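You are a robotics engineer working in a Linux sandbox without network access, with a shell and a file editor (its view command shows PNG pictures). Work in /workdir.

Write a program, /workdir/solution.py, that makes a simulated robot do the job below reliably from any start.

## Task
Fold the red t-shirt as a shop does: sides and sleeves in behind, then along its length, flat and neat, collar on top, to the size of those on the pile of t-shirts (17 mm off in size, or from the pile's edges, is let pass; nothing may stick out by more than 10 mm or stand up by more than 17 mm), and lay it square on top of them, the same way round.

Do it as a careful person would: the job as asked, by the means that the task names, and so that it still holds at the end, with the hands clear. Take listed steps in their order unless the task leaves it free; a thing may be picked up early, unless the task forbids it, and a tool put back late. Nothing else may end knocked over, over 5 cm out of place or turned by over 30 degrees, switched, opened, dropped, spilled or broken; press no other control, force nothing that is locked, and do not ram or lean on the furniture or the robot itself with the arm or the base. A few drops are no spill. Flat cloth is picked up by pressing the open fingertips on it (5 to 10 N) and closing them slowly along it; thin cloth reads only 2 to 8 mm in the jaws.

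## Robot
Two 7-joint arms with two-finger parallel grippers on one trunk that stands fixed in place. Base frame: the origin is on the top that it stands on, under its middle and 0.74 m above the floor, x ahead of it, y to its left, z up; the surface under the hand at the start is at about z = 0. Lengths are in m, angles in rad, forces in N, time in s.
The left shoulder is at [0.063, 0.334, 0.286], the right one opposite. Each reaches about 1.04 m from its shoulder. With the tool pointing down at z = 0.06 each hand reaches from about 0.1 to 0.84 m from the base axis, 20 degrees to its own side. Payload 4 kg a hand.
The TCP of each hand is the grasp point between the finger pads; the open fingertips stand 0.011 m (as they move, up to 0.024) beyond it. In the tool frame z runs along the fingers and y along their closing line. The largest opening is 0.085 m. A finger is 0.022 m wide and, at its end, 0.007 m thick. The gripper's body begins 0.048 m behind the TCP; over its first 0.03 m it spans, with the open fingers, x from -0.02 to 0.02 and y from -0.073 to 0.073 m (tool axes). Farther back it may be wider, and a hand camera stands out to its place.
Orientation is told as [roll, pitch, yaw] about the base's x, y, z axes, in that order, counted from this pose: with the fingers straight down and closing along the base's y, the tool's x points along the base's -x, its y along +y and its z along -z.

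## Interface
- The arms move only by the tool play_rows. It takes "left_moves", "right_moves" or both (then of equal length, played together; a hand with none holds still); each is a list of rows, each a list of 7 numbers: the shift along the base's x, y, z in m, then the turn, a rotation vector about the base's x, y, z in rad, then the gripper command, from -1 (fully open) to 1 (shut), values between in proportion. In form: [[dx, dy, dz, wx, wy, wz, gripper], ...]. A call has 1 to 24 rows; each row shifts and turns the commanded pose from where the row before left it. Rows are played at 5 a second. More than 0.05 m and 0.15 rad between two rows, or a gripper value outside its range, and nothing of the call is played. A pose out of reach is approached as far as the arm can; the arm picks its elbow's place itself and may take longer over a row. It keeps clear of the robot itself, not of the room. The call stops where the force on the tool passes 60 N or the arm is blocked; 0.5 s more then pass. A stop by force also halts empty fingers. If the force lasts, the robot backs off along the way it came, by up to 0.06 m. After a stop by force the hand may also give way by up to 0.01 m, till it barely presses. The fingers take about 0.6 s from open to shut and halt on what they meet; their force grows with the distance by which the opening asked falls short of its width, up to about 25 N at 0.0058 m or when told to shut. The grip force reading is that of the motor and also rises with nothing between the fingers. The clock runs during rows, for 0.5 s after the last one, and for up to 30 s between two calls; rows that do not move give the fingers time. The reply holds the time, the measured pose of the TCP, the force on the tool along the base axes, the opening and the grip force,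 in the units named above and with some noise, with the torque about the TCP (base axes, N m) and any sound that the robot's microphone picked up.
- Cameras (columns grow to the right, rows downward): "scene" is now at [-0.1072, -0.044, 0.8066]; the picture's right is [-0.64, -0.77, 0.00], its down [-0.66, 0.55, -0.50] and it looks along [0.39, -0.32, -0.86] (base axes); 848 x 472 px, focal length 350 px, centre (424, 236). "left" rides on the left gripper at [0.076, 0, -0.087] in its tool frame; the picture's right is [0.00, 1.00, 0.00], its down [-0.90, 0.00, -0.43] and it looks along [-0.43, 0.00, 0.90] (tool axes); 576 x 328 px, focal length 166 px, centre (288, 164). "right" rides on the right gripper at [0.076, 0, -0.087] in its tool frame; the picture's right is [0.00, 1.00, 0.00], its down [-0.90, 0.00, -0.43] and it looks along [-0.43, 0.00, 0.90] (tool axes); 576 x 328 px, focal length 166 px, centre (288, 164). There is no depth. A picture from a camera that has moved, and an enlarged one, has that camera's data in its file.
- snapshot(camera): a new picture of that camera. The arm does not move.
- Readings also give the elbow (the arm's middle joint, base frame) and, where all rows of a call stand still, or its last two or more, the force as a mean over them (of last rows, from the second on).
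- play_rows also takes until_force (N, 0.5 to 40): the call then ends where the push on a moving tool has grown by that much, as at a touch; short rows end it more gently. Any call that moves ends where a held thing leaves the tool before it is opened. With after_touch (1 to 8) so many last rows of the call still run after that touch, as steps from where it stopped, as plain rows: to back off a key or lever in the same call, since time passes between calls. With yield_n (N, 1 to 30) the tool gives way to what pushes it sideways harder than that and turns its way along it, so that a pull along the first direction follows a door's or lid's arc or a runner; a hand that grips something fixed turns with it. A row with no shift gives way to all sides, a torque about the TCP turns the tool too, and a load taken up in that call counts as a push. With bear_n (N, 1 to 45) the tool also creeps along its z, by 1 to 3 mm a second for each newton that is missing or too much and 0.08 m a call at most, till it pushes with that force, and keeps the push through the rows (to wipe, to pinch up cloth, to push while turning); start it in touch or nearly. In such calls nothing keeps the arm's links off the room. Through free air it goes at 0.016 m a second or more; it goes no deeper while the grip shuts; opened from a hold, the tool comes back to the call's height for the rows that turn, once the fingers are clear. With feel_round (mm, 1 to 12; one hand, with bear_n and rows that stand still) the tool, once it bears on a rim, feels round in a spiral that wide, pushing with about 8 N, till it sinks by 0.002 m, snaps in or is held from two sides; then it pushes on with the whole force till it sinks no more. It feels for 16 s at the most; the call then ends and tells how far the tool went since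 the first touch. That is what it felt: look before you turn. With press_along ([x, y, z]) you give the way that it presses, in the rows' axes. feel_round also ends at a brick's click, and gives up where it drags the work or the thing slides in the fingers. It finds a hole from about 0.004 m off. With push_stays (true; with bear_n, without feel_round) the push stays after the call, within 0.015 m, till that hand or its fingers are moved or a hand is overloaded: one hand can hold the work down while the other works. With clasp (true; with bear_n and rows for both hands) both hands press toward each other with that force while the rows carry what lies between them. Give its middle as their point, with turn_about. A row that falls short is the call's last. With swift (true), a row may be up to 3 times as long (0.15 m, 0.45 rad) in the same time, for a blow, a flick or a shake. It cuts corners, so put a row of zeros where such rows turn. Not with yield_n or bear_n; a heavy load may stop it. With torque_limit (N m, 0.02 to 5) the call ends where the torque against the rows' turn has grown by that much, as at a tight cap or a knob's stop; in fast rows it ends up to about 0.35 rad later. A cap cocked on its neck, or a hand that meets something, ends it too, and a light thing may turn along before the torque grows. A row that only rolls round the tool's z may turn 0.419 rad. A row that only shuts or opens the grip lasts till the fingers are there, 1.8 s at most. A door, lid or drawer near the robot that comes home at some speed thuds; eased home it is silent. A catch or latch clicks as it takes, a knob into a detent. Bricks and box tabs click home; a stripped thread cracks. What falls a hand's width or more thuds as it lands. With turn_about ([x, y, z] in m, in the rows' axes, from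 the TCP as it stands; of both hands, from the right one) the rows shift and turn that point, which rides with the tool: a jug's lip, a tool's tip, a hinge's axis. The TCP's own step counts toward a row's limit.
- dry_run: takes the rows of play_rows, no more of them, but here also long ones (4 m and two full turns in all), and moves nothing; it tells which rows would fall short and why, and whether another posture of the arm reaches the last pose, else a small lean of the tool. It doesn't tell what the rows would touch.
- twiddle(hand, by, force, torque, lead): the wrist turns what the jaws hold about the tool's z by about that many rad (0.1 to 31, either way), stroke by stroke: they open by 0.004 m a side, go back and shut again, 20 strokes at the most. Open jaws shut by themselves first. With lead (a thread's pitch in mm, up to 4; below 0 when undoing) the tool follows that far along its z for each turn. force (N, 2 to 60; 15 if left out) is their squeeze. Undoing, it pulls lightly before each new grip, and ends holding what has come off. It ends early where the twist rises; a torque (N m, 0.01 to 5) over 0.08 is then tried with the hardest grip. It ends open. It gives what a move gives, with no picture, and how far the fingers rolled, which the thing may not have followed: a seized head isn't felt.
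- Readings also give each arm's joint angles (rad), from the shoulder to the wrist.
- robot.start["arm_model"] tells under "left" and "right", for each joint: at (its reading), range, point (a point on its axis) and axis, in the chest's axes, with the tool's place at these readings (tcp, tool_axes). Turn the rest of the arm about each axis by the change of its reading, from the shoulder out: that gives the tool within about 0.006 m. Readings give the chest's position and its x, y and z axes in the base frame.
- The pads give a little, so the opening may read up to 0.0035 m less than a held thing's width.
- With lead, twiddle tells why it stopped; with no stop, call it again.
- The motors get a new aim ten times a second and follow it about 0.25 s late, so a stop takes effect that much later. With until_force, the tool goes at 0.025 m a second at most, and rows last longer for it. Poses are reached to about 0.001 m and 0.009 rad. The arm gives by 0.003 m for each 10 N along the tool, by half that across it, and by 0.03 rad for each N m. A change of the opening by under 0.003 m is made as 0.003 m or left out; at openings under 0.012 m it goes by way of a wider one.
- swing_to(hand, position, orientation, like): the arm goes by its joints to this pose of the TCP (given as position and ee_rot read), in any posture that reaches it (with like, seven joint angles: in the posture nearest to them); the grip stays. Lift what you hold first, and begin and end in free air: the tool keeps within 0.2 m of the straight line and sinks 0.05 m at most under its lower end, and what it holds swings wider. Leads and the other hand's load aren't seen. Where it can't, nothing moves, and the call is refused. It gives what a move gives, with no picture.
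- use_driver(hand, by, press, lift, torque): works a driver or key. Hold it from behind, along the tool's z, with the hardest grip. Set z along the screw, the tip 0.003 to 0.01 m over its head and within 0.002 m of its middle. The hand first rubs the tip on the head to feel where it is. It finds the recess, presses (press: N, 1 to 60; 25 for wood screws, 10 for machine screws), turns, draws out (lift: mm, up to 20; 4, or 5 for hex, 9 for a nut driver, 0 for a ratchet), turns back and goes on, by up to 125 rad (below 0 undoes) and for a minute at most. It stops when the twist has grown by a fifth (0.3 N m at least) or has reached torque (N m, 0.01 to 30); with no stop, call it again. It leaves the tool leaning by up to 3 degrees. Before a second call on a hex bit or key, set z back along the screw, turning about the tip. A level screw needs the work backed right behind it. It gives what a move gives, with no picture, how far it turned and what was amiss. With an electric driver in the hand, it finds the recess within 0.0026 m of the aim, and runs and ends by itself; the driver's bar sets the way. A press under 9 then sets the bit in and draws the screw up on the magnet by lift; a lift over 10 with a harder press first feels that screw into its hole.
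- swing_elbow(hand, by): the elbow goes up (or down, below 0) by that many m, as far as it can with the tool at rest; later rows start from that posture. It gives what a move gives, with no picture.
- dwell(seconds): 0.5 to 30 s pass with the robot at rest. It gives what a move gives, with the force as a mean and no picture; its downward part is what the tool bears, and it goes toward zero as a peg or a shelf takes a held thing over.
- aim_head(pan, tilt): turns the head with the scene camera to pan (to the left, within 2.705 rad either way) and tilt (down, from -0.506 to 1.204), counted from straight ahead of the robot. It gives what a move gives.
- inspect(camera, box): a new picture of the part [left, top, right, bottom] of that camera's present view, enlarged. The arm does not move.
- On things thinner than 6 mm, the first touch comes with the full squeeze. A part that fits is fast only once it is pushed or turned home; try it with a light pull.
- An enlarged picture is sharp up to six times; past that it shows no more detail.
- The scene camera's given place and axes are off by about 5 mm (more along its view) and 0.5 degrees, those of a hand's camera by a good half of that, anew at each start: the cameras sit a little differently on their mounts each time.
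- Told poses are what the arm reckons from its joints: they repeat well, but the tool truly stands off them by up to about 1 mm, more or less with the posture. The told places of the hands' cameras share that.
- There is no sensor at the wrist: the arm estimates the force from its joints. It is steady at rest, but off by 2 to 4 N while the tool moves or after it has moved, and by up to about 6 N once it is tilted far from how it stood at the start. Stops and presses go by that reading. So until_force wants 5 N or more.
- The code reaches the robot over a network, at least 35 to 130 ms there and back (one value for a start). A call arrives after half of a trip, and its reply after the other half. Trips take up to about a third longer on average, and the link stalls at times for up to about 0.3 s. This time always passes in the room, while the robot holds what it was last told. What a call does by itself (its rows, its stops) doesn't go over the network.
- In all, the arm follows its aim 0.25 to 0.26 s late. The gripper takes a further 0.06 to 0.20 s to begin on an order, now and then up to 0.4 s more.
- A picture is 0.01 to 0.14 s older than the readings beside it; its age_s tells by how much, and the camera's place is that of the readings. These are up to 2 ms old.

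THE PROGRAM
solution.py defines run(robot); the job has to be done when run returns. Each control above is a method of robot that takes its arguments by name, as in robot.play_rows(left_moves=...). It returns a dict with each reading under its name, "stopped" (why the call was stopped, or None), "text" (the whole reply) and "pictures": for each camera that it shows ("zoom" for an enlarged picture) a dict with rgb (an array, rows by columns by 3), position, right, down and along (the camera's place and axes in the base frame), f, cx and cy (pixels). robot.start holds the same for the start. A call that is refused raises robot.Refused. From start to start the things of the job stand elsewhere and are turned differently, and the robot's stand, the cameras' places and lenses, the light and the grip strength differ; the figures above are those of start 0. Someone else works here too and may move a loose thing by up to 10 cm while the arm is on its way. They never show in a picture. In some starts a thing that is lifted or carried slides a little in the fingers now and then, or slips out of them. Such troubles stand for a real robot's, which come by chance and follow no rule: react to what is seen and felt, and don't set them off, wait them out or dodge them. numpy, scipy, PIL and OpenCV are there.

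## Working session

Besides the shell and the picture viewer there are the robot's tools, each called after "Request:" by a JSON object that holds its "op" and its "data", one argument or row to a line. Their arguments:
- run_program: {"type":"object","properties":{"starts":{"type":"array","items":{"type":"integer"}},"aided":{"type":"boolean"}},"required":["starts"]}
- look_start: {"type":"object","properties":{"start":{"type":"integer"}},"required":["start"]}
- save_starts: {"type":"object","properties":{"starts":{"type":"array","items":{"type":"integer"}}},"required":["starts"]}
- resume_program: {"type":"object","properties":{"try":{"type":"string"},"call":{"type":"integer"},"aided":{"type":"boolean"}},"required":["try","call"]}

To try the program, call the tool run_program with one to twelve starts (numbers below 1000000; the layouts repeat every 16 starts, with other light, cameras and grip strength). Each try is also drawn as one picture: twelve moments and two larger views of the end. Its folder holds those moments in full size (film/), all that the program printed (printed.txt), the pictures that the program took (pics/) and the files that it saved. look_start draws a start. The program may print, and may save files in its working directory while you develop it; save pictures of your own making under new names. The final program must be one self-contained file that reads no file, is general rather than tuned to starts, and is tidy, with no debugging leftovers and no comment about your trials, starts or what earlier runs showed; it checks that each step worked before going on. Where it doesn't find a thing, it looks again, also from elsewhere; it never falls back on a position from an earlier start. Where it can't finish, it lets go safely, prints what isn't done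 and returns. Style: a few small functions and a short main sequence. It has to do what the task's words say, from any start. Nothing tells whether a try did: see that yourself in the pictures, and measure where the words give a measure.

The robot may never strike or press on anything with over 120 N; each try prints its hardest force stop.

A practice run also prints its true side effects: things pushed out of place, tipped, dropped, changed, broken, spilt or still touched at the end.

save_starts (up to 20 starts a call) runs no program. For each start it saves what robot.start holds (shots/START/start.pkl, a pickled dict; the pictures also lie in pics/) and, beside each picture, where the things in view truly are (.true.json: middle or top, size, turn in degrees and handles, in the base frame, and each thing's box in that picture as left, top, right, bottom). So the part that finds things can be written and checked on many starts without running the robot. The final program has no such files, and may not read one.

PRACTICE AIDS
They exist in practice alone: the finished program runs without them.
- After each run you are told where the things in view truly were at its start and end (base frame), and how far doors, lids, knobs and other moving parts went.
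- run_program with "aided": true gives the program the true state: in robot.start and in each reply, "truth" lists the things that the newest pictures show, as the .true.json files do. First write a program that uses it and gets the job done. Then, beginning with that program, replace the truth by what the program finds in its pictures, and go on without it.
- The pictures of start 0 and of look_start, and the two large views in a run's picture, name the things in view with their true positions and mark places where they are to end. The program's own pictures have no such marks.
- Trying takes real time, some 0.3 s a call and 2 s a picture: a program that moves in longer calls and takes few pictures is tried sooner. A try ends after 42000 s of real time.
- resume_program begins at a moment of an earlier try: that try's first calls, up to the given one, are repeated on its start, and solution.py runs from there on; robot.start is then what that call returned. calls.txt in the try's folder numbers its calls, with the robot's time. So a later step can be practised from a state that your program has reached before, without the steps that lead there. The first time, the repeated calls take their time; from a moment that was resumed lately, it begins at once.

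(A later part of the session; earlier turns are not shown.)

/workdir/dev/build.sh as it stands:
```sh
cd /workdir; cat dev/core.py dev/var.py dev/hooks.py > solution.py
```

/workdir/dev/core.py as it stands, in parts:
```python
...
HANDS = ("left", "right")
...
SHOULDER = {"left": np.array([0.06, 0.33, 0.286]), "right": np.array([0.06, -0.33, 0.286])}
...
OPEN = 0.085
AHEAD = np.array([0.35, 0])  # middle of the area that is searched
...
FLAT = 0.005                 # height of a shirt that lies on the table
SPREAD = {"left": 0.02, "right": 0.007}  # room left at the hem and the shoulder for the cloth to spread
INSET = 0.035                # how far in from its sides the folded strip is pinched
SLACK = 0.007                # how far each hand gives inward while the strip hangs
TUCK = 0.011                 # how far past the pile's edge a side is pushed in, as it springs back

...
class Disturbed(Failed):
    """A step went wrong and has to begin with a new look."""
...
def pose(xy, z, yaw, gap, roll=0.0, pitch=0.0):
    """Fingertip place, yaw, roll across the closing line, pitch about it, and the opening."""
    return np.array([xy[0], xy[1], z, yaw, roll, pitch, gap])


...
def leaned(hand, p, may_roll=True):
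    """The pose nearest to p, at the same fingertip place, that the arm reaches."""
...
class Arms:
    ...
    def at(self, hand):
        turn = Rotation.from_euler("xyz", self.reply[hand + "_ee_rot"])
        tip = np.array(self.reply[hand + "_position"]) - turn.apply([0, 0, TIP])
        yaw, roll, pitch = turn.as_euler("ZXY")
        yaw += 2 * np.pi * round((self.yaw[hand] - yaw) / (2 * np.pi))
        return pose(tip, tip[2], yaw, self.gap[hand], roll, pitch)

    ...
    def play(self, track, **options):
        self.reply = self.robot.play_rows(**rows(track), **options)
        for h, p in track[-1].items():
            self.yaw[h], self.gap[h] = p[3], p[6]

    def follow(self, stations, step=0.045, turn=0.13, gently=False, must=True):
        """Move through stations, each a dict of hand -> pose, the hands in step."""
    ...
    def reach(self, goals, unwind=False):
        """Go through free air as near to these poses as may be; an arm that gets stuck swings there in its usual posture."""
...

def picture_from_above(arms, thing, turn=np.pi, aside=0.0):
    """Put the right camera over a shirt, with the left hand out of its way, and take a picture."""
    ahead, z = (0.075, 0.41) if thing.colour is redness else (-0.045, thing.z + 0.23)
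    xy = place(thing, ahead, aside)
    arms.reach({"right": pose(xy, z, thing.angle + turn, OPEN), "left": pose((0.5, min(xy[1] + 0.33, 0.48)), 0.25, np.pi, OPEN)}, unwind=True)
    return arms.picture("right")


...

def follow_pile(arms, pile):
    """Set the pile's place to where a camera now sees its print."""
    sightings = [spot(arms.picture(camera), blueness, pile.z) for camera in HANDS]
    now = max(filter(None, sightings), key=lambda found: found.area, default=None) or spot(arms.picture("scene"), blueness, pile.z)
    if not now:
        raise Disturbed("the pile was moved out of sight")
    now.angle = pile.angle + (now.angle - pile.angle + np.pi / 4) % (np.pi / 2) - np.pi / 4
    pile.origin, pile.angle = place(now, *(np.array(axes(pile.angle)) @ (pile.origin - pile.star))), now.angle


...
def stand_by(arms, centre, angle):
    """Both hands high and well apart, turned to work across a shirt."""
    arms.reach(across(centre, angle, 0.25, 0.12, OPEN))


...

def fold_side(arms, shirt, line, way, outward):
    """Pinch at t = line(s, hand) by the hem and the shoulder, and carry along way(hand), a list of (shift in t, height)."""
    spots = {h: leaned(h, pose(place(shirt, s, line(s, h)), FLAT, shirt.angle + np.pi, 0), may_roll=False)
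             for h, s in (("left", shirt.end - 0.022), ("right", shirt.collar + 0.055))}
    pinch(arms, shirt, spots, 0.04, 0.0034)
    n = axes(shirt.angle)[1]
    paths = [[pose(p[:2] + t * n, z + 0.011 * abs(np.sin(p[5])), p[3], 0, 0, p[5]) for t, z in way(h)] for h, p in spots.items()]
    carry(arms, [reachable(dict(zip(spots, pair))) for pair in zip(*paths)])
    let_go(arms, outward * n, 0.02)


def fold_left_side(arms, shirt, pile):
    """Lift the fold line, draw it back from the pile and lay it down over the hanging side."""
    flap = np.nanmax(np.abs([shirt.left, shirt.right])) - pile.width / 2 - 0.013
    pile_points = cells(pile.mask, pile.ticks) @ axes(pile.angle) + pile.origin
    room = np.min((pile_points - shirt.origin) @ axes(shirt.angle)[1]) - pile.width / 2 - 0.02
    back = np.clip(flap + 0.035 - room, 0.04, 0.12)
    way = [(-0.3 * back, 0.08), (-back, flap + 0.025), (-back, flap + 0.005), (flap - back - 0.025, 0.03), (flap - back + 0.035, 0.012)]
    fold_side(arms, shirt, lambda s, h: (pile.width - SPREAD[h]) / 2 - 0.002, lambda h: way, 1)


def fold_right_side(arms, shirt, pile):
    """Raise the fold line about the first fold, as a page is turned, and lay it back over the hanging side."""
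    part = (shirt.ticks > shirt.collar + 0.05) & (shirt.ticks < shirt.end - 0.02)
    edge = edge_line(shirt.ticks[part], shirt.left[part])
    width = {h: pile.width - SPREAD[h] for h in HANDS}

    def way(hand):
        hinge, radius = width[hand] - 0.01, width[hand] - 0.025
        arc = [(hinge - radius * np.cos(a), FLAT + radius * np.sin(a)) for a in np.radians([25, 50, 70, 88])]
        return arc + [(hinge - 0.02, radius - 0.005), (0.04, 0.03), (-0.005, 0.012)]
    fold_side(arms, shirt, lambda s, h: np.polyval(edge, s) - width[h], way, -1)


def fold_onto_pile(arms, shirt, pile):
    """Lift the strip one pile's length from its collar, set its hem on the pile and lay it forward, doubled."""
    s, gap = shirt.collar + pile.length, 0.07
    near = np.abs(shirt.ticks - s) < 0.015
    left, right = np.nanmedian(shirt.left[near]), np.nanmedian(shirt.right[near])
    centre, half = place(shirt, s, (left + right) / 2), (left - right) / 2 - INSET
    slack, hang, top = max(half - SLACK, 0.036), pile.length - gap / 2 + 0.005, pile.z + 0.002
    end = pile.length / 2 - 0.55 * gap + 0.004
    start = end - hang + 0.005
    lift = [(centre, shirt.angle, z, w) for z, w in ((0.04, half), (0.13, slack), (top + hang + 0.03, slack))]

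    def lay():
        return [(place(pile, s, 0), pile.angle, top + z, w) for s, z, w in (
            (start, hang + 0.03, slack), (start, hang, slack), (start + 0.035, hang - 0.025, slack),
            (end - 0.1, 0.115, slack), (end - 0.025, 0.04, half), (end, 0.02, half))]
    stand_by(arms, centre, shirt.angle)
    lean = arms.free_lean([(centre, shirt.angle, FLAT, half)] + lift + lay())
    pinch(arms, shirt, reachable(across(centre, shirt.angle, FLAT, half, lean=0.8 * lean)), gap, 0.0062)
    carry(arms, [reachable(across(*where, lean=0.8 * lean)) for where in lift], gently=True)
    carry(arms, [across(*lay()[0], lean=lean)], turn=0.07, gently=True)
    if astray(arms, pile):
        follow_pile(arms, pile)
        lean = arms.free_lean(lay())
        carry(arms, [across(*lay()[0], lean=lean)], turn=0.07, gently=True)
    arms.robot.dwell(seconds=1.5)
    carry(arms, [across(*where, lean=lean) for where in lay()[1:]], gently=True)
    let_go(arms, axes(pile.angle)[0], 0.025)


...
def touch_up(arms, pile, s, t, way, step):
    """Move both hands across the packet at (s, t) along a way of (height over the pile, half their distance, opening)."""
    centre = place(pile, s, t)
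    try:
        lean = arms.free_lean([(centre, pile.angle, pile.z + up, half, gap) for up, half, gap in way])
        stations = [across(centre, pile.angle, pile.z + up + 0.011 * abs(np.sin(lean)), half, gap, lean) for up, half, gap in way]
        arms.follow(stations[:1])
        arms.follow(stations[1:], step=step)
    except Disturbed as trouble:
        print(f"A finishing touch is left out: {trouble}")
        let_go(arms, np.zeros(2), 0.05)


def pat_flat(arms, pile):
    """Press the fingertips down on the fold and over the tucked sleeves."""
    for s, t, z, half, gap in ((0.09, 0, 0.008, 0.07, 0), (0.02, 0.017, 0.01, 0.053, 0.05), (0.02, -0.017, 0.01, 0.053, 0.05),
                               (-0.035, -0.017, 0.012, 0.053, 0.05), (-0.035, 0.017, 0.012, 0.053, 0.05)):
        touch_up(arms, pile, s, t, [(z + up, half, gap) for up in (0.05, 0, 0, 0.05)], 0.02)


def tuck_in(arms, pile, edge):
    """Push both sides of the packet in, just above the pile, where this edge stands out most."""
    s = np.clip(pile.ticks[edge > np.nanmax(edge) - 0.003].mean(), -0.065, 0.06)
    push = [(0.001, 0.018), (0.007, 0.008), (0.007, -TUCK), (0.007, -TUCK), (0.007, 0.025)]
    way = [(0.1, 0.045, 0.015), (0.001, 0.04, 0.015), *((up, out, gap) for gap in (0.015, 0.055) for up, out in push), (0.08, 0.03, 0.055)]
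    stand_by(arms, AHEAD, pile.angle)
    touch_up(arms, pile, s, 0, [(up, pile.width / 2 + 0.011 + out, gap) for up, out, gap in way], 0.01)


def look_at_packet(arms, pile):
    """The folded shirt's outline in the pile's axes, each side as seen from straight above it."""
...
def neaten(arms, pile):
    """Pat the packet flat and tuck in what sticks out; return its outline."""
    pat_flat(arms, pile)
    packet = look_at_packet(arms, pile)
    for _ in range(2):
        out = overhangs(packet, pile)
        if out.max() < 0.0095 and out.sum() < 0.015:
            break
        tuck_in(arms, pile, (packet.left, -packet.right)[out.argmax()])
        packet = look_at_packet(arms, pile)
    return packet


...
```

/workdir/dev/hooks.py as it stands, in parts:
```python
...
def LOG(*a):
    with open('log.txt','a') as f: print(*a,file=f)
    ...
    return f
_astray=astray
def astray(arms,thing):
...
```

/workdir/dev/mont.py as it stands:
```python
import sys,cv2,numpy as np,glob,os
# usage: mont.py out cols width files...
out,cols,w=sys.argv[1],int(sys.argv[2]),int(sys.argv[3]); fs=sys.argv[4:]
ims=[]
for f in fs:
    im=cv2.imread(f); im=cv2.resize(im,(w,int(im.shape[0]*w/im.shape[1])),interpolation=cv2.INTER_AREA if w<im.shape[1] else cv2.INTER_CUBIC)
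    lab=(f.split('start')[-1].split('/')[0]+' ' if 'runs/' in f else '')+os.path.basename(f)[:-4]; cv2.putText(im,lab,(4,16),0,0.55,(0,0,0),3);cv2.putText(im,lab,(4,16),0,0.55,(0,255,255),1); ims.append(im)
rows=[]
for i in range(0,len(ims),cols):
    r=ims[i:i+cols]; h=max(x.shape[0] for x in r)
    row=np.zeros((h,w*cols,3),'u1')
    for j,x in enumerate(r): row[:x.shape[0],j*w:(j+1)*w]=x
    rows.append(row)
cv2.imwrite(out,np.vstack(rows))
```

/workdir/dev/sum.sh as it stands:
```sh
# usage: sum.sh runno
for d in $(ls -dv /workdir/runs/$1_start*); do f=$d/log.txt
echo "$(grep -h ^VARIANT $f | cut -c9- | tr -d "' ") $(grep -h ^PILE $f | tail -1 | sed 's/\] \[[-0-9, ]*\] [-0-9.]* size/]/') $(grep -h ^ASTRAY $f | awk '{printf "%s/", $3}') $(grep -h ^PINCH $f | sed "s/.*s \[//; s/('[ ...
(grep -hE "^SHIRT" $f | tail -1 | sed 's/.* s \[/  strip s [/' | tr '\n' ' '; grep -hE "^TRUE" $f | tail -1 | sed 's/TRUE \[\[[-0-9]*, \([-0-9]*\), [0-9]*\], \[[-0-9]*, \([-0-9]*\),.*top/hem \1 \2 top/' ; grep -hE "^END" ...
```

```bash
cd /workdir && bash dev/sum.sh 028 | grep -v "PRINT Done" ; cat > dev/ends.sh <<'EOF'
cd /workdir; files=""; for d in $(ls -dv runs/$1_start*); do files="$files $(ls -v $d/end*.png | tail -1)"; done; python dev/mont.py m$1.png 4 330 $files
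EOF
bash dev/ends.sh 028
```

```text
3084{} PILE [[0,-1],0.4] [181,222,35] 0/0/0/0/ 4.0,6.5|4.3,4.7|7.9,8.3|
  strip s [-163,279] L [89,87,87,87,85,83] R [-85,-85,-85,-85,-85,-85] hem -18 16 top 0.025
  1 box [-113,113,-91,99] W 190 L [97,99,95,91,85,85] R [-85,-87,-91,-91,-87,-83] over [9,2] hem [-83,-20],[-92,39] neck [-100,5] top 0.071 pile [0,1]
3106{} PILE [[1,1],1.2] [180,220,41] 0/0/0/0/ 4.7,5.2|4.4,4.7|8.8,8.3|
  strip s [-161,281] L [85,83,79,79,79,77] R [-87,-85,-85,-85,-85,-83] hem -13 2 top 0.024
  1 box [-111,111,-89,91] W 180 L [89,91,89,87,83,83] R [-85,-89,-85,-81,-79,-81] over [4,6] hem [-82,-9],[-77,4] neck [-96,3] top 0.075 pile [-1,-1]
3117{} PILE [[0,0],1.1] [180,221,32] 0/0/0/0/ 4.4,4.4|3.7,5.9|8.9,8.5|
  strip s [-159,277] L [81,79,79,79,79,79] R [-91,-85,-85,-85,-85,-85] hem -26 -1 top 0.026
  1 box [-109,119,-91,91] W 182 L [87,91,91,89,87,83] R [-87,-91,-87,-83,-79,-75] over [2,6] hem [-73,-17],[-60,0] neck [-95,6] top 0.075 pile [0,0]
3139{} PILE [[0,0],0.5] [181,222,39] 0/0/0/0/ 3.6,4.0|4.8,4.0|8.4,7.6|
  strip s [-165,281] L [85,85,83,83,83,81] R [-89,-87,-85,-85,-85,-83] hem -12 4 top 0.023
  1 box [-111,111,-91,87] W 178 L [81,85,85,85,85,83] R [-87,-91,-89,-83,-81,-81] over [2,6] hem [-83,-16],[-85,-1] neck [-90,-4] top 0.082 pile [0,0]
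31410{} PILE [[2,0],1.1] [181,222,36] 0/0/0/0/ 4.0,3.6|4.4,4.7|8.0,8.0|
  strip s [-157,279] L [91,85,85,85,85,83] R [-89,-87,-87,-87,-89,-87] hem -23 15 top 0.025
  1 box [-115,117,-103,105] W 208 L [105,103,101,95,91,89] R [-101,-101,-97,-89,-87,-85] over [14,12] hem [-82,-24],[-75,21] neck [-104,-5] top 0.069 pile [-2,0]
  2 box [-113,119,-89,101] W 190 L [99,99,101,101,97,93] R [-85,-89,-87,-85,-83,-81] over [10,4] hem [-80,-12],[-71,26] neck [-102,6] top 0.072 pile [1,8]
  3 box [-113,119,-89,99] W 188 L [97,93,95,95,95,93] R [-87,-89,-85,-83,-83,-81] over [8,4] hem [-80,-12],[-71,26] neck [-101,6] top 0.078 pile [1,8]
31511{} PILE [[1,0],0.0] [181,222,35] 0/0/0/0/ 4.3,5.3|5.0,5.3|7.9,7.9|
  strip s [-157,279] L [89,87,85,85,85,85] R [-89,-85,-85,-85,-83,-83] hem -17 28 top 0.024
  1 box [-115,115,-97,101] W 198 L [99,101,97,91,85,83] R [-97,-95,-93,-87,-83,-83] over [10,6] hem [-86,-17],[-83,43] neck [-104,0] top 0.071 pile [-1,0]
  2 box [-113,117,-93,93] W 186 L [89,93,89,87,83,81] R [-93,-93,-91,-89,-87,-85] over [4,2] hem [-85,-22],[-83,37] neck [-102,-5] top 0.073 pile [0,-4]
31612{} PILE [[1,0],1.2] [180,220,39] 0/0/0/0/ 3.8,3.8|5.3,4.9|8.4,8.0|
  strip s [-161,281] L [83,81,81,83,83,83] R [-89,-85,-81,-81,-81,-81] hem -13 7 top 0.027
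  1 box [-115,111,-87,83] W 170 L [83,83,81,81,81,79] R [-81,-85,-85,-81,-81,-81] over [2,6] hem [-80,2],[-79,3] neck [-98,1] top 0.077 pile [-1,0]
      1 LEAN 0.11
      1 LEAN 0.16
3222{} PILE [[2,0],0.9] [180,218,36] 0/0/0/0/ 3.6,3.9|4.5,4.5|8.4,8.1|
  strip s [-161,279] L [85,83,83,83,83,81] R [-85,-85,-83,-85,-83,-81] hem -25 10 top 0.024
  1 box [-111,117,-91,97] W 188 L [97,97,95,89,85,83] R [-87,-91,-89,-87,-83,-81] over [7,4] hem [-77,-31],[-82,22] neck [-97,3] top 0.074 pile [-2,0]
3608{} PILE [[0,1],0.7] [183,220,34] 0/0/0/0/ 4.0,4.0|4.4,4.8|8.4,7.6|
  strip s [-161,279] L [91,85,83,83,81,77] R [-87,-87,-89,-93,-93,-87] hem -28 2 top 0.024
  1 box [-113,111,-95,109] W 204 L [107,109,107,103,95,87] R [-91,-95,-93,-91,-85,-77] over [17,3] hem [-95,-36],[-92,29] neck [-101,6] top 0.072 pile [2,-2]
  2 box [-113,111,-95,109] W 204 L [107,109,105,101,95,87] R [-91,-95,-93,-91,-85,-77] over [17,3] hem [-95,-36],[-92,29] neck [-101,6] top 0.072 pile [2,-2]
  3 box [-113,111,-95,109] W 204 L [107,109,105,101,95,87] R [-93,-95,-93,-91,-85,-77] over [17,3] hem [-95,-36],[-92,29] neck [-101,6] top 0.072 pile [2,-2]
      1 LEAN 0.41
      1 LEAN 0.46
      2 LEAN 0.51
      2 LEAN 0.56
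      2 PRINT A finishing touch is left out: the hands cannot reach over the pile
      1 PRINT Not done: the shirt is folded on the pile,but it is not the size of the pile and it is not square on the pile and a side sticks out
3768{} PILE [[1,-1],0.3] [182,222,36] 0/0/0/0/ 5.2,4.8|3.6,4.4|8.4,8.0|
  strip s [-163,281] L [85,85,83,85,85,85] R [-87,-87,-85,-85,-83,-83] hem -21 15 top 0.025
  1 box [-109,121,-109,99] W 208 L [97,99,97,95,89,87] R [-81,-109,-105,-93,-81,-79] over [8,18] hem [-52,-69],[-80,24] neck [-96,3] top 0.073 pile [-1,1]
  2 box [-109,121,-109,99] W 208 L [97,99,97,93,89,87] R [-81,-109,-105,-93,-81,-81] over [8,18] hem [-52,-69],[-80,24] neck [-96,3] top 0.073 pile [-1,1]
  3 box [-109,121,-109,99] W 208 L [97,99,97,93,89,87] R [-81,-109,-105,-93,-81,-81] over [8,18] hem [-52,-69],[-80,24] neck [-96,3] top 0.073 pile [-1,1]
      2 LEAN 0.41
      2 LEAN 0.51
      2 LEAN 0.56
      2 PRINT A finishing touch is left out: the hands cannot reach over the pile
      1 PRINT Not done: the shirt is folded on the pile,but it is not the size of the pile and it is not square on the pile and a side sticks out
3928{SPREAD:(0.028,0.01)} PILE [[1,0],0.6] [181,218,37] 0/0/0/0/ 4.6,4.9|4.2,4.6|7.6,7.6|
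  strip s [-161,281] L [91,87,85,83,83,75] R [-83,-79,-79,-79,-79,-77] hem -1 1 top 0.025
  1 box [-111,113,-89,97] W 186 L [93,97,95,93,87,83] R [-87,-83,-79,-77,-79,-81] over [7,8] hem [-78,0],[-81,39] neck [-98,1] top 0.075 pile [-1,0]
      2 LEAN 0.41
      3 LEAN 0.51
      1 LEAN 0.56
4088{SPREAD:(0.028,0.01)} PILE [[2,0],0.3] [182,220,35] 0/0/0/0/ 3.5,4.8|3.5,4.8|7.7,8.0|
  strip s [-161,279] L [83,79,79,79,79,79] R [-83,-83,-81,-81,-81,-81] hem -7 13 top 0.026
  1 box [-115,119,-95,93] W 188 L [91,91,93,87,83,83] R [-87,-91,-93,-85,-79,-71] over [4,8] hem [-74,-32],[-76,37] neck [-104,2] top 0.076 pile [0,0]
      1      ! right hand out of reach,approached as far as the arm can: row 19 (row 19: the arm would meet the other arm; short by 0.004 m and 0.017 rad)
      1 LEAN 0.41
      1 LEAN 0.46
      1 LEAN 0.51
      3 LEAN 0.56
```

View /workdir/m028.png

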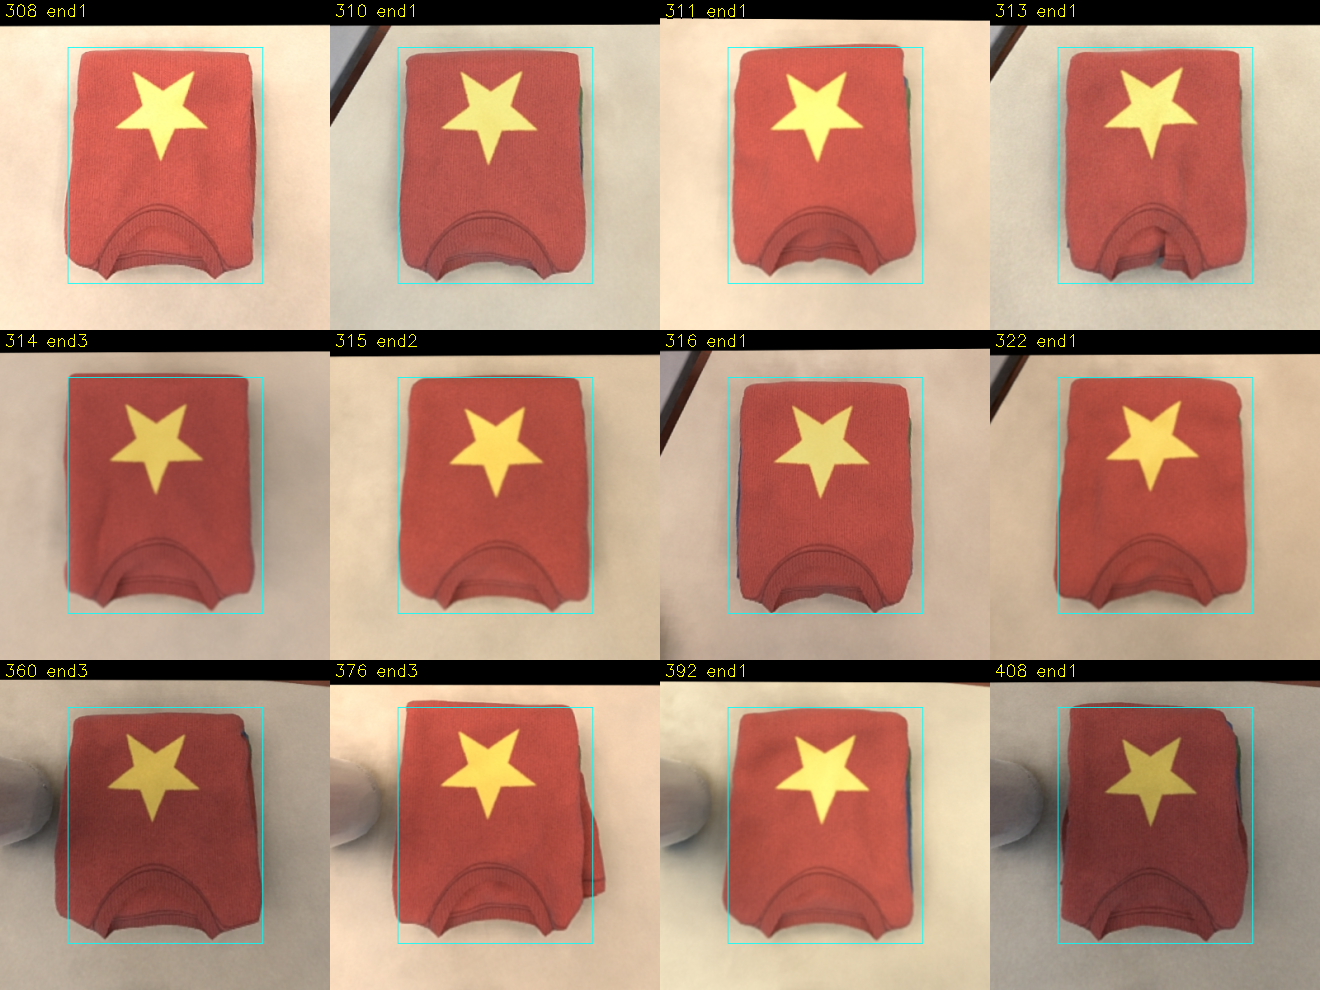

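```bash
cd /workdir && cp dev/core.py dev/core_028.py && python - <<'EOF'
s=open('dev/core.py').read()
def rep(a,b):
    global s
    assert s.count(a)==1,a
    s=s.replace(a,b)
rep('SPREAD = {"left": 0.02, "right": 0.007}','SPREAD = {"left": 0.02, "right": 0.004}')
rep('''def fold_side(arms''','''def strip_width(pile, hand):
    """How wide this hand folds its end of the shirt: narrower where the robot leaves no room for tucking it in."""
    cramped = min(np.linalg.norm(pile.origin - shoulder[:2]) for shoulder in SHOULDER.values()) < 0.24
    return pile.width - SPREAD[hand] - 0.007 * cramped


def fold_side(arms''')
rep('lambda s, h: (pile.width - SPREAD[h]) / 2 - 0.002','lambda s, h: strip_width(pile, h) / 2 - 0.002')
rep('width = {h: pile.width - SPREAD[h] for h in HANDS}','width = {h: strip_width(pile, h) for h in HANDS}')
rep('''def follow_pile(arms''','''def feel_top(arms, pile):
    """The height of the pile, from a light touch."""
    above = leaned("right", pose(pile.origin, pile.z + 0.02, pile.angle + np.pi, 0))
    arms.reach({"right": pose(above, 0.2, above[3], 0), "left": parked(above)})
    arms.follow([{"right": above}])
    arms.play([{"right": above - [0, 0, 0.002 * i, 0, 0, 0, 0]} for i in range(18)], until_force=6)
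    touched, top = arms.reply["stopped"], arms.at("right")[2]
    arms.follow([{"right": above + [0, 0, 0.09, 0, 0, 0, 0]}])
    if not touched:
        raise Disturbed("the pile was not felt where it was seen")
    return top


def follow_pile(arms''')
rep('''def picture_from_above(''','''def parked(xy):
    """A pose for the left hand that leaves the right one room at xy."""
    return pose((0.5, min(xy[1] + 0.33, 0.48)), 0.25, np.pi, OPEN)


def picture_from_above(''')
rep('"left": pose((0.5, min(xy[1] + 0.33, 0.48)), 0.25, np.pi, OPEN)}, unwind','"left": parked(xy)}, unwind')
rep('''    s, gap = shirt.collar + pile.length, 0.07
''','''    pile.top = feel_top(arms, pile)
    s, gap = shirt.collar + pile.length, 0.07
''')
rep('pile.length - gap / 2 + 0.005, pile.z + 0.002','pile.length - gap / 2 + 0.005, pile.top - 0.003')
rep('(centre, pile.angle, pile.z + up, half, gap) for','(centre, pile.angle, pile.top + up, half, gap) for')
rep('pile.angle, pile.z + up + 0.011','pile.angle, pile.top + up + 0.011')
rep('''((0.09, 0, 0.008, 0.07, 0), (0.02, 0.017, 0.01, 0.053, 0.05), (0.02, -0.017, 0.01, 0.053, 0.05),
                               (-0.035, -0.017, 0.012, 0.053, 0.05), (-0.035, 0.017, 0.012, 0.053, 0.05)):''','''((0.09, 0, 0.003, 0.07, 0), (0.02, 0.017, 0.004, 0.055, 0.05), (0.02, -0.017, 0.004, 0.055, 0.05),
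                               (-0.035, -0.017, 0.006, 0.055, 0.05), (-0.035, 0.017, 0.006, 0.055, 0.05)):''')
rep('push = [(0.001, 0.018), (0.007, 0.008), (0.007, -TUCK), (0.007, -TUCK), (0.007, 0.025)]','push = [(-0.004, 0.018), (0.0025, 0.009), (0.0025, -TUCK), (0.0025, -TUCK), (0.0025, 0.025)]')
rep('(0.001, 0.04, 0.015)','(-0.004, 0.04, 0.015)')
rep('''def tuck_in(''','''def smooth_out(arms, pile):
    """Stroke the shoulders apart, to take out a ridge between them."""
    stand_by(arms, AHEAD, pile.angle)
    touch_up(arms, pile, -0.05, 0, [(up, half, 0.05) for up, half in ((0.05, 0.055), (SMOOTH[0], 0.055), (SMOOTH[0], SMOOTH[1]), (0.05, SMOOTH[1]))], 0.006)


def tuck_in(''')
rep('''    packet = look_at_packet(arms, pile)
    for _ in range(2):
''','''    packet = look_at_packet(arms, pile)
    if np.nanmax(packet.left - packet.right) < pile.width + NARROW:
        smooth_out(arms, pile)
        packet = look_at_packet(arms, pile)
    for _ in range(2):
''')
rep('TUCK = 0.011 ','SMOOTH = (0.008, 0.067); NARROW = 0.002\nTUCK = 0.011 ')
open('dev/core.py','w').write(s)
h=open('dev/hooks.py').read()
h=h.replace("_astray=astray","_feel=feel_top\ndef feel_top(arms,pile):\n    if 'mock' in os.getcwd():\n        try: return _feel(arms,pile)\n        except Disturbed: return .042\n    t=_feel(arms,pile); LOG('NOTE TOP %.1f'%(t*1000)); return t\n_astray=astray")
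open('dev/hooks.py','w').write(h)
EOF
cat > dev/var.py <<'EOF'
def VAR(k):
    v={} if k%16==8 else dict(NARROW=.012)
    if k%2: v['SMOOTH']=(.004,.067)
    if k in (329,332,326,327): v['SPREAD']=(.02,.01)
    return v
EOF
sed -i 's/|LEAN \[-0\]\*\\.\*\[1-9\]|LEAN -\*0\\.0\*\[1-9\]//' dev/sum.sh; grep -c LEAN dev/sum.sh
bash dev/build.sh && python dev/mock.py 5 8 2>&1 | tail -6
```

```text
0
Not done: the shirt is folded on the pile, but a side sticks out
5 done t=173
Not done: the shirt is folded on the pile, but a side sticks out
8 done t=177
```

Request:
{"op": "run_program", "data": {
  "starts": [317,318,319,320,321,323,325,326,327,329,332,424],
  "aided": true
}}

```text
start 317: the program ran to its end; ended at 221 s after 112 calls; force stops 0; side effects: none; picture: runs/029_start317/film.png
truly, at the start (base frame, m): red t-shirt middle [0.348, -0.299, 0.002], its own corners (two of the hem, then the upper outer ends) [[0.589, -0.451, 0.002], [0.568, -0.119, 0.002], [0.218, -0.055, 0.003], [0.249, -0.558, 0.003]], the middle of its top edge [0.145, -0.312, 0.002], 100% lying open; folded blue t-shirt middle [0.344, 0.191, 0.031], turned 91.0 degrees; folded green t-shirt middle [0.334, 0.186, 0.01], turned 89.0 degrees
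truly, at the end (base frame, m): red t-shirt middle [0.358, 0.185, 0.054], its own corners (two of the hem, then the upper outer ends) [[0.277, 0.131, 0.056], [0.251, 0.203, 0.046], [0.301, 0.149, 0.047], [0.305, 0.219, 0.064]], the middle of its top edge [0.246, 0.182, 0.043], 27% lying open; label feeder middle [0.389, 0.63, 0.038], turned 90.0 degrees; folded blue t-shirt middle [0.349, 0.182, 0.031], turned 94.0 degrees; folded green t-shirt middle [0.337, 0.179, 0.01], turned 90.0 degrees
Done: the shirt lies folded on the pile

start 318: the program ran to its end; ended at 220 s after 112 calls; force stops 0; side effects: none; picture: runs/029_start318/film.png
truly, at the start (base frame, m): red t-shirt middle [0.367, -0.315, 0.002], its own corners (two of the hem, then the upper outer ends) [[0.588, -0.495, 0.002], [0.608, -0.162, 0.002], [0.267, -0.056, 0.003], [0.238, -0.56, 0.003]], the middle of its top edge [0.164, -0.303, 0.002], 100% lying open; folded blue t-shirt middle [0.317, 0.189, 0.031], turned 65.0 degrees; folded green t-shirt middle [0.308, 0.185, 0.01], turned 62.0 degrees
truly, at the end (base frame, m): red t-shirt middle [0.332, 0.192, 0.053], its own corners (two of the hem, then the upper outer ends) [[0.231, 0.189, 0.047], [0.248, 0.236, 0.048], [0.263, 0.182, 0.053], [0.302, 0.256, 0.059]], the middle of its top edge [0.233, 0.239, 0.043], 28% lying open; label feeder middle [0.389, 0.63, 0.038], turned 90.0 degrees; green tea box middle [0.49, 0.754, 0.022], turned 93.0 degrees; folded blue t-shirt middle [0.322, 0.195, 0.031], turned 67.0 degrees; folded green t-shirt middle [0.312, 0.192, 0.01], turned 63.0 degrees
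Not done: the shirt is folded on the pile, but it is not the size of the pile and a side sticks out

start 319: the program ran to its end; ended at 191 s after 96 calls; force stops 0; side effects: none; picture: runs/029_start319/film.png
truly, at the start (base frame, m): red t-shirt middle [0.362, -0.275, 0.002], its own corners (two of the hem, then the upper outer ends) [[0.566, -0.474, 0.002], [0.616, -0.145, 0.002], [0.286, -0.009, 0.003], [0.211, -0.507, 0.003]], the middle of its top edge [0.161, -0.245, 0.002], 100% lying open; folded blue t-shirt middle [0.332, 0.177, 0.031], turned 76.0 degrees; folded green t-shirt middle [0.323, 0.177, 0.01], turned 74.0 degrees
truly, at the end (base frame, m): red t-shirt middle [0.381, -0.083, 0.02], its own corners (two of the hem, then the upper outer ends) [[0.396, -0.008, 0.002], [0.387, 0.06, 0.004], [0.394, -0.257, 0.003], [0.39, -0.094, 0.001]], the middle of its top edge [0.294, -0.151, 0.004], 28% lying open; label feeder middle [0.389, 0.63, 0.038], turned 90.0 degrees; folded blue t-shirt middle [0.332, 0.177, 0.031], turned 76.0 degrees
Not done: the shirt does not lie on the pile

start 320: the program ran to its end; ended at 154 s after 85 calls; force stops 0; side effects: none; picture: runs/029_start320/film.png
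truly, at the start (base frame, m): red t-shirt middle [0.347, -0.293, 0.002], its own corners (two of the hem, then the upper outer ends) [[0.567, -0.474, 0.002], [0.589, -0.142, 0.002], [0.249, -0.033, 0.003], [0.216, -0.537, 0.003]], the middle of its top edge [0.144, -0.279, 0.002], 100% lying open; folded blue t-shirt middle [0.461, 0.163, 0.031], turned 63.0 degrees; folded green t-shirt middle [0.452, 0.159, 0.01], turned 61.0 degrees
truly, at the end (base frame, m): red t-shirt middle [0.47, 0.158, 0.055], its own corners (two of the hem, then the upper outer ends) [[0.384, 0.187, 0.056], [0.381, 0.204, 0.05], [0.409, 0.131, 0.051], [0.446, 0.22, 0.061]], the middle of its top edge [0.378, 0.21, 0.05], 26% lying open; label feeder middle [0.389, 0.63, 0.038], turned 90.0 degrees; green tea box middle [0.49, 0.754, 0.022], turned 93.0 degrees; folded blue t-shirt middle [0.461, 0.163, 0.031], turned 63.0 degrees; folded green t-shirt middle [0.452, 0.159, 0.01], turned 61.0 degrees
Done: the shirt lies folded on the pile

start 321: the program ran to its end; ended at 182 s after 97 calls; force stops 0; side effects: none; picture: runs/029_start321/film.png
truly, at the start (base frame, m): red t-shirt middle [0.339, -0.294, 0.002], its own corners (two of the hem, then the upper outer ends) [[0.578, -0.449, 0.002], [0.562, -0.117, 0.002], [0.212, -0.048, 0.003], [0.238, -0.552, 0.002]], the middle of its top edge [0.136, -0.304, 0.002], 100% lying open; folded blue t-shirt middle [0.414, 0.156, 0.031], turned 83.0 degrees; folded green t-shirt middle [0.404, 0.16, 0.01], turned 80.0 degrees
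truly, at the end (base frame, m): red t-shirt middle [0.429, 0.155, 0.053], its own corners (two of the hem, then the upper outer ends) [[0.332, 0.141, 0.048], [0.346, 0.196, 0.053], [0.378, 0.125, 0.052], [0.384, 0.209, 0.056]], the middle of its top edge [0.316, 0.17, 0.043], 27% lying open; label feeder middle [0.389, 0.63, 0.038], turned 90.0 degrees; folded blue t-shirt middle [0.414, 0.156, 0.031], turned 83.0 degrees; folded green t-shirt middle [0.404, 0.16, 0.01], turned 80.0 degrees
Done: the shirt lies folded on the pile

start 323: the program ran to its end; ended at 220 s after 111 calls; force stops 0; side effects: none; picture: runs/029_start323/film.png
truly, at the start (base frame, m): red t-shirt middle [0.351, -0.307, 0.002], its own corners (two of the hem, then the upper outer ends) [[0.569, -0.49, 0.002], [0.594, -0.158, 0.002], [0.256, -0.046, 0.003], [0.217, -0.549, 0.003]], the middle of its top edge [0.149, -0.291, 0.002], 100% lying open; folded blue t-shirt middle [0.486, 0.166, 0.031], turned 99.0 degrees; folded green t-shirt middle [0.475, 0.155, 0.01], turned 96.0 degrees
truly, at the end (base frame, m): red t-shirt middle [0.492, 0.171, 0.053], its own corners (two of the hem, then the upper outer ends) [[0.416, 0.133, 0.049], [0.397, 0.165, 0.048], [0.437, 0.126, 0.055], [0.445, 0.21, 0.057]], the middle of its top edge [0.386, 0.149, 0.043], 27% lying open; folded blue t-shirt middle [0.487, 0.166, 0.031], turned 100.0 degrees; folded green t-shirt middle [0.475, 0.156, 0.01], turned 96.0 degrees
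Done: the shirt lies folded on the pile

start 325: the program ran to its end; ended at 180 s after 98 calls; force stops 0; side effects: none; picture: runs/029_start325/film.png
truly, at the start (base frame, m): red t-shirt middle [0.404, -0.284, 0.002], its own corners (two of the hem, then the upper outer ends) [[0.606, -0.485, 0.002], [0.659, -0.156, 0.002], [0.331, -0.017, 0.003], [0.251, -0.515, 0.003]], the middle of its top edge [0.204, -0.252, 0.002], 100% lying open; folded blue t-shirt middle [0.491, 0.138, 0.031], turned 109.0 degrees; folded green t-shirt middle [0.482, 0.128, 0.01], turned 107.0 degrees; white wash basket middle [0.12, -0.73, 0.033], turned 90.0 degrees
truly, at the end (base frame, m): red t-shirt middle [0.502, 0.135, 0.054], its own corners (two of the hem, then the upper outer ends) [[0.428, 0.078, 0.049], [0.408, 0.115, 0.049], [0.456, 0.07, 0.058], [0.437, 0.156, 0.057]], the middle of its top edge [0.403, 0.092, 0.043], 27% lying open; label feeder middle [0.439, 0.63, 0.038], turned 90.0 degrees; green tea box middle [0.54, 0.754, 0.022], turned 93.0 degrees; lavender soap middle [0.457, 0.754, 0.013], turned 87.0 degrees; folded blue t-shirt middle [0.496, 0.131, 0.031], turned 112.0 degrees; fudge box middle [0.375, 0.754, 0.016], turned 86.0 degrees; folded green t-shirt middle [0.487, 0.123, 0.01], turned 109.0 degrees
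Done: the shirt lies folded on the pile

start 326: the program ran to its end; ended at 243 s after 133 calls; force stops 0; side effects: none; picture: runs/029_start326/film.png
truly, at the start (base frame, m): red t-shirt middle [0.335, -0.296, 0.002], its own corners (two of the hem, then the upper outer ends) [[0.578, -0.444, 0.002], [0.553, -0.112, 0.002], [0.202, -0.053, 0.003], [0.239, -0.556, 0.003]], the middle of its top edge [0.133, -0.311, 0.002], 100% lying open; folded blue t-shirt middle [0.368, 0.201, 0.031], turned 120.0 degrees; folded green t-shirt middle [0.362, 0.196, 0.01], turned 118.0 degrees
truly, at the end (base frame, m): red t-shirt middle [0.393, 0.191, 0.058], its own corners (two of the hem, then the upper outer ends) [[0.367, 0.065, 0.009], [0.374, 0.142, 0.046], [0.4, 0.284, 0.043], [0.369, 0.312, 0.074]], the middle of its top edge [0.328, 0.214, 0.067], 24% lying open; label feeder middle [0.389, 0.63, 0.038], turned 90.0 degrees; folded blue t-shirt middle [0.373, 0.216, 0.031], turned 124.0 degrees; folded green t-shirt middle [0.368, 0.196, 0.01], turned 120.0 degrees
Not done: the shirt is folded on the pile, but it is not the size of the pile and it is not square on the pile and a side sticks out

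start 327: the program ran to its end; ended at 190 s after 98 calls; force stops 0; side effects: none; picture: runs/029_start327/film.png
truly, at the start (base frame, m): red t-shirt middle [0.342, -0.296, 0.002], its own corners (two of the hem, then the upper outer ends) [[0.592, -0.433, 0.002], [0.552, -0.103, 0.002], [0.198, -0.059, 0.003], [0.258, -0.56, 0.002]], the middle of its top edge [0.14, -0.32, 0.002], 100% lying open; folded blue t-shirt middle [0.385, 0.173, 0.031], turned 92.0 degrees; folded green t-shirt middle [0.375, 0.168, 0.01], turned 90.0 degrees
truly, at the end (base frame, m): red t-shirt middle [0.395, 0.173, 0.054], its own corners (two of the hem, then the upper outer ends) [[0.314, 0.158, 0.048], [0.305, 0.172, 0.046], [0.361, 0.144, 0.057], [0.359, 0.216, 0.054]], the middle of its top edge [0.287, 0.165, 0.043], 26% lying open; folded blue t-shirt middle [0.385, 0.173, 0.031], turned 92.0 degrees; folded green t-shirt middle [0.375, 0.168, 0.01], turned 90.0 degrees
Done: the shirt lies folded on the pile

start 329: the program ran to its end; ended at 220 s after 118 calls; force stops 0; side effects: none; picture: runs/029_start329/film.png
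truly, at the start (base frame, m): red t-shirt middle [0.368, -0.26, 0.002], its own corners (two of the hem, then the upper outer ends) [[0.588, -0.441, 0.002], [0.61, -0.109, 0.002], [0.27, 0.0, 0.003], [0.237, -0.504, 0.003]], the middle of its top edge [0.165, -0.246, 0.002], 100% lying open; folded blue t-shirt middle [0.341, 0.177, 0.031], turned 123.0 degrees; folded green t-shirt middle [0.336, 0.172, 0.01], turned 120.0 degrees
truly, at the end (base frame, m): red t-shirt middle [0.353, 0.179, 0.054], its own corners (two of the hem, then the upper outer ends) [[0.288, 0.099, 0.046], [0.27, 0.13, 0.047], [0.331, 0.11, 0.052], [0.303, 0.192, 0.055]], the middle of its top edge [0.268, 0.118, 0.043], 26% lying open; folded blue t-shirt middle [0.349, 0.175, 0.031], turned 125.0 degrees; folded green t-shirt middle [0.343, 0.17, 0.01], turned 121.0 degrees
Done: the shirt lies folded on the pile

start 332: the program ran to its end; ended at 197 s after 150 calls; force stops 0; side effects: none; picture: runs/029_start332/film.png
truly, at the start (base frame, m): red t-shirt middle [0.35, -0.293, 0.002], its own corners (two of the hem, then the upper outer ends) [[0.592, -0.444, 0.002], [0.57, -0.112, 0.002], [0.219, -0.049, 0.003], [0.252, -0.553, 0.003]], the middle of its top edge [0.147, -0.307, 0.002], 100% lying open; folded blue t-shirt middle [0.31, 0.196, 0.031], turned 115.0 degrees; folded green t-shirt middle [0.303, 0.19, 0.01], turned 113.0 degrees
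truly, at the end (base frame, m): red t-shirt middle [0.32, 0.205, 0.054], its own corners (two of the hem, then the upper outer ends) [[0.266, 0.157, 0.056], [0.241, 0.175, 0.048], [0.291, 0.158, 0.051], [0.269, 0.221, 0.055]], the middle of its top edge [0.22, 0.162, 0.043], 26% lying open; label feeder middle [0.389, 0.63, 0.038], turned 90.0 degrees; folded blue t-shirt middle [0.31, 0.196, 0.031], turned 115.0 degrees; folded green t-shirt middle [0.303, 0.19, 0.01], turned 113.0 degrees
A finishing touch is left out: the hands cannot reach over the pile
A finishing touch is left out: the hands cannot reach over the pile
Done: the shirt lies folded on the pile

start 424: the program ran to its end; ended at 233 s after 293 calls; force stops 0; side effects: none; picture: runs/029_start424/film.png
truly, at the start (base frame, m): red t-shirt middle [0.355, -0.166, 0.002], its own corners (two of the hem, then the upper outer ends) [[0.64, -0.149, 0.002], [0.429, 0.109, 0.002], [0.107, -0.043, 0.003], [0.426, -0.433, 0.003]], the middle of its top edge [0.198, -0.294, 0.002], 100% lying open; white wash basket middle [0.495, -0.679, 0.033], turned 135.0 degrees; folded blue t-shirt middle [0.179, 0.203, 0.031], turned 140.0 degrees; folded green t-shirt middle [0.176, 0.189, 0.01], turned 138.0 degrees
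truly, at the end (base frame, m): red t-shirt middle [0.172, 0.219, 0.054], its own corners (two of the hem, then the upper outer ends) [[0.127, 0.116, 0.043], [0.087, 0.175, 0.047], [0.17, 0.139, 0.054], [0.108, 0.224, 0.056]], the middle of its top edge [0.101, 0.136, 0.043], 25% lying open
A finishing touch is left out: the hands cannot reach over the pile
A finishing touch is left out: the hands cannot reach over the pile
Not done: the shirt is folded on the pile, but it is not square on the pile and a side sticks out
```

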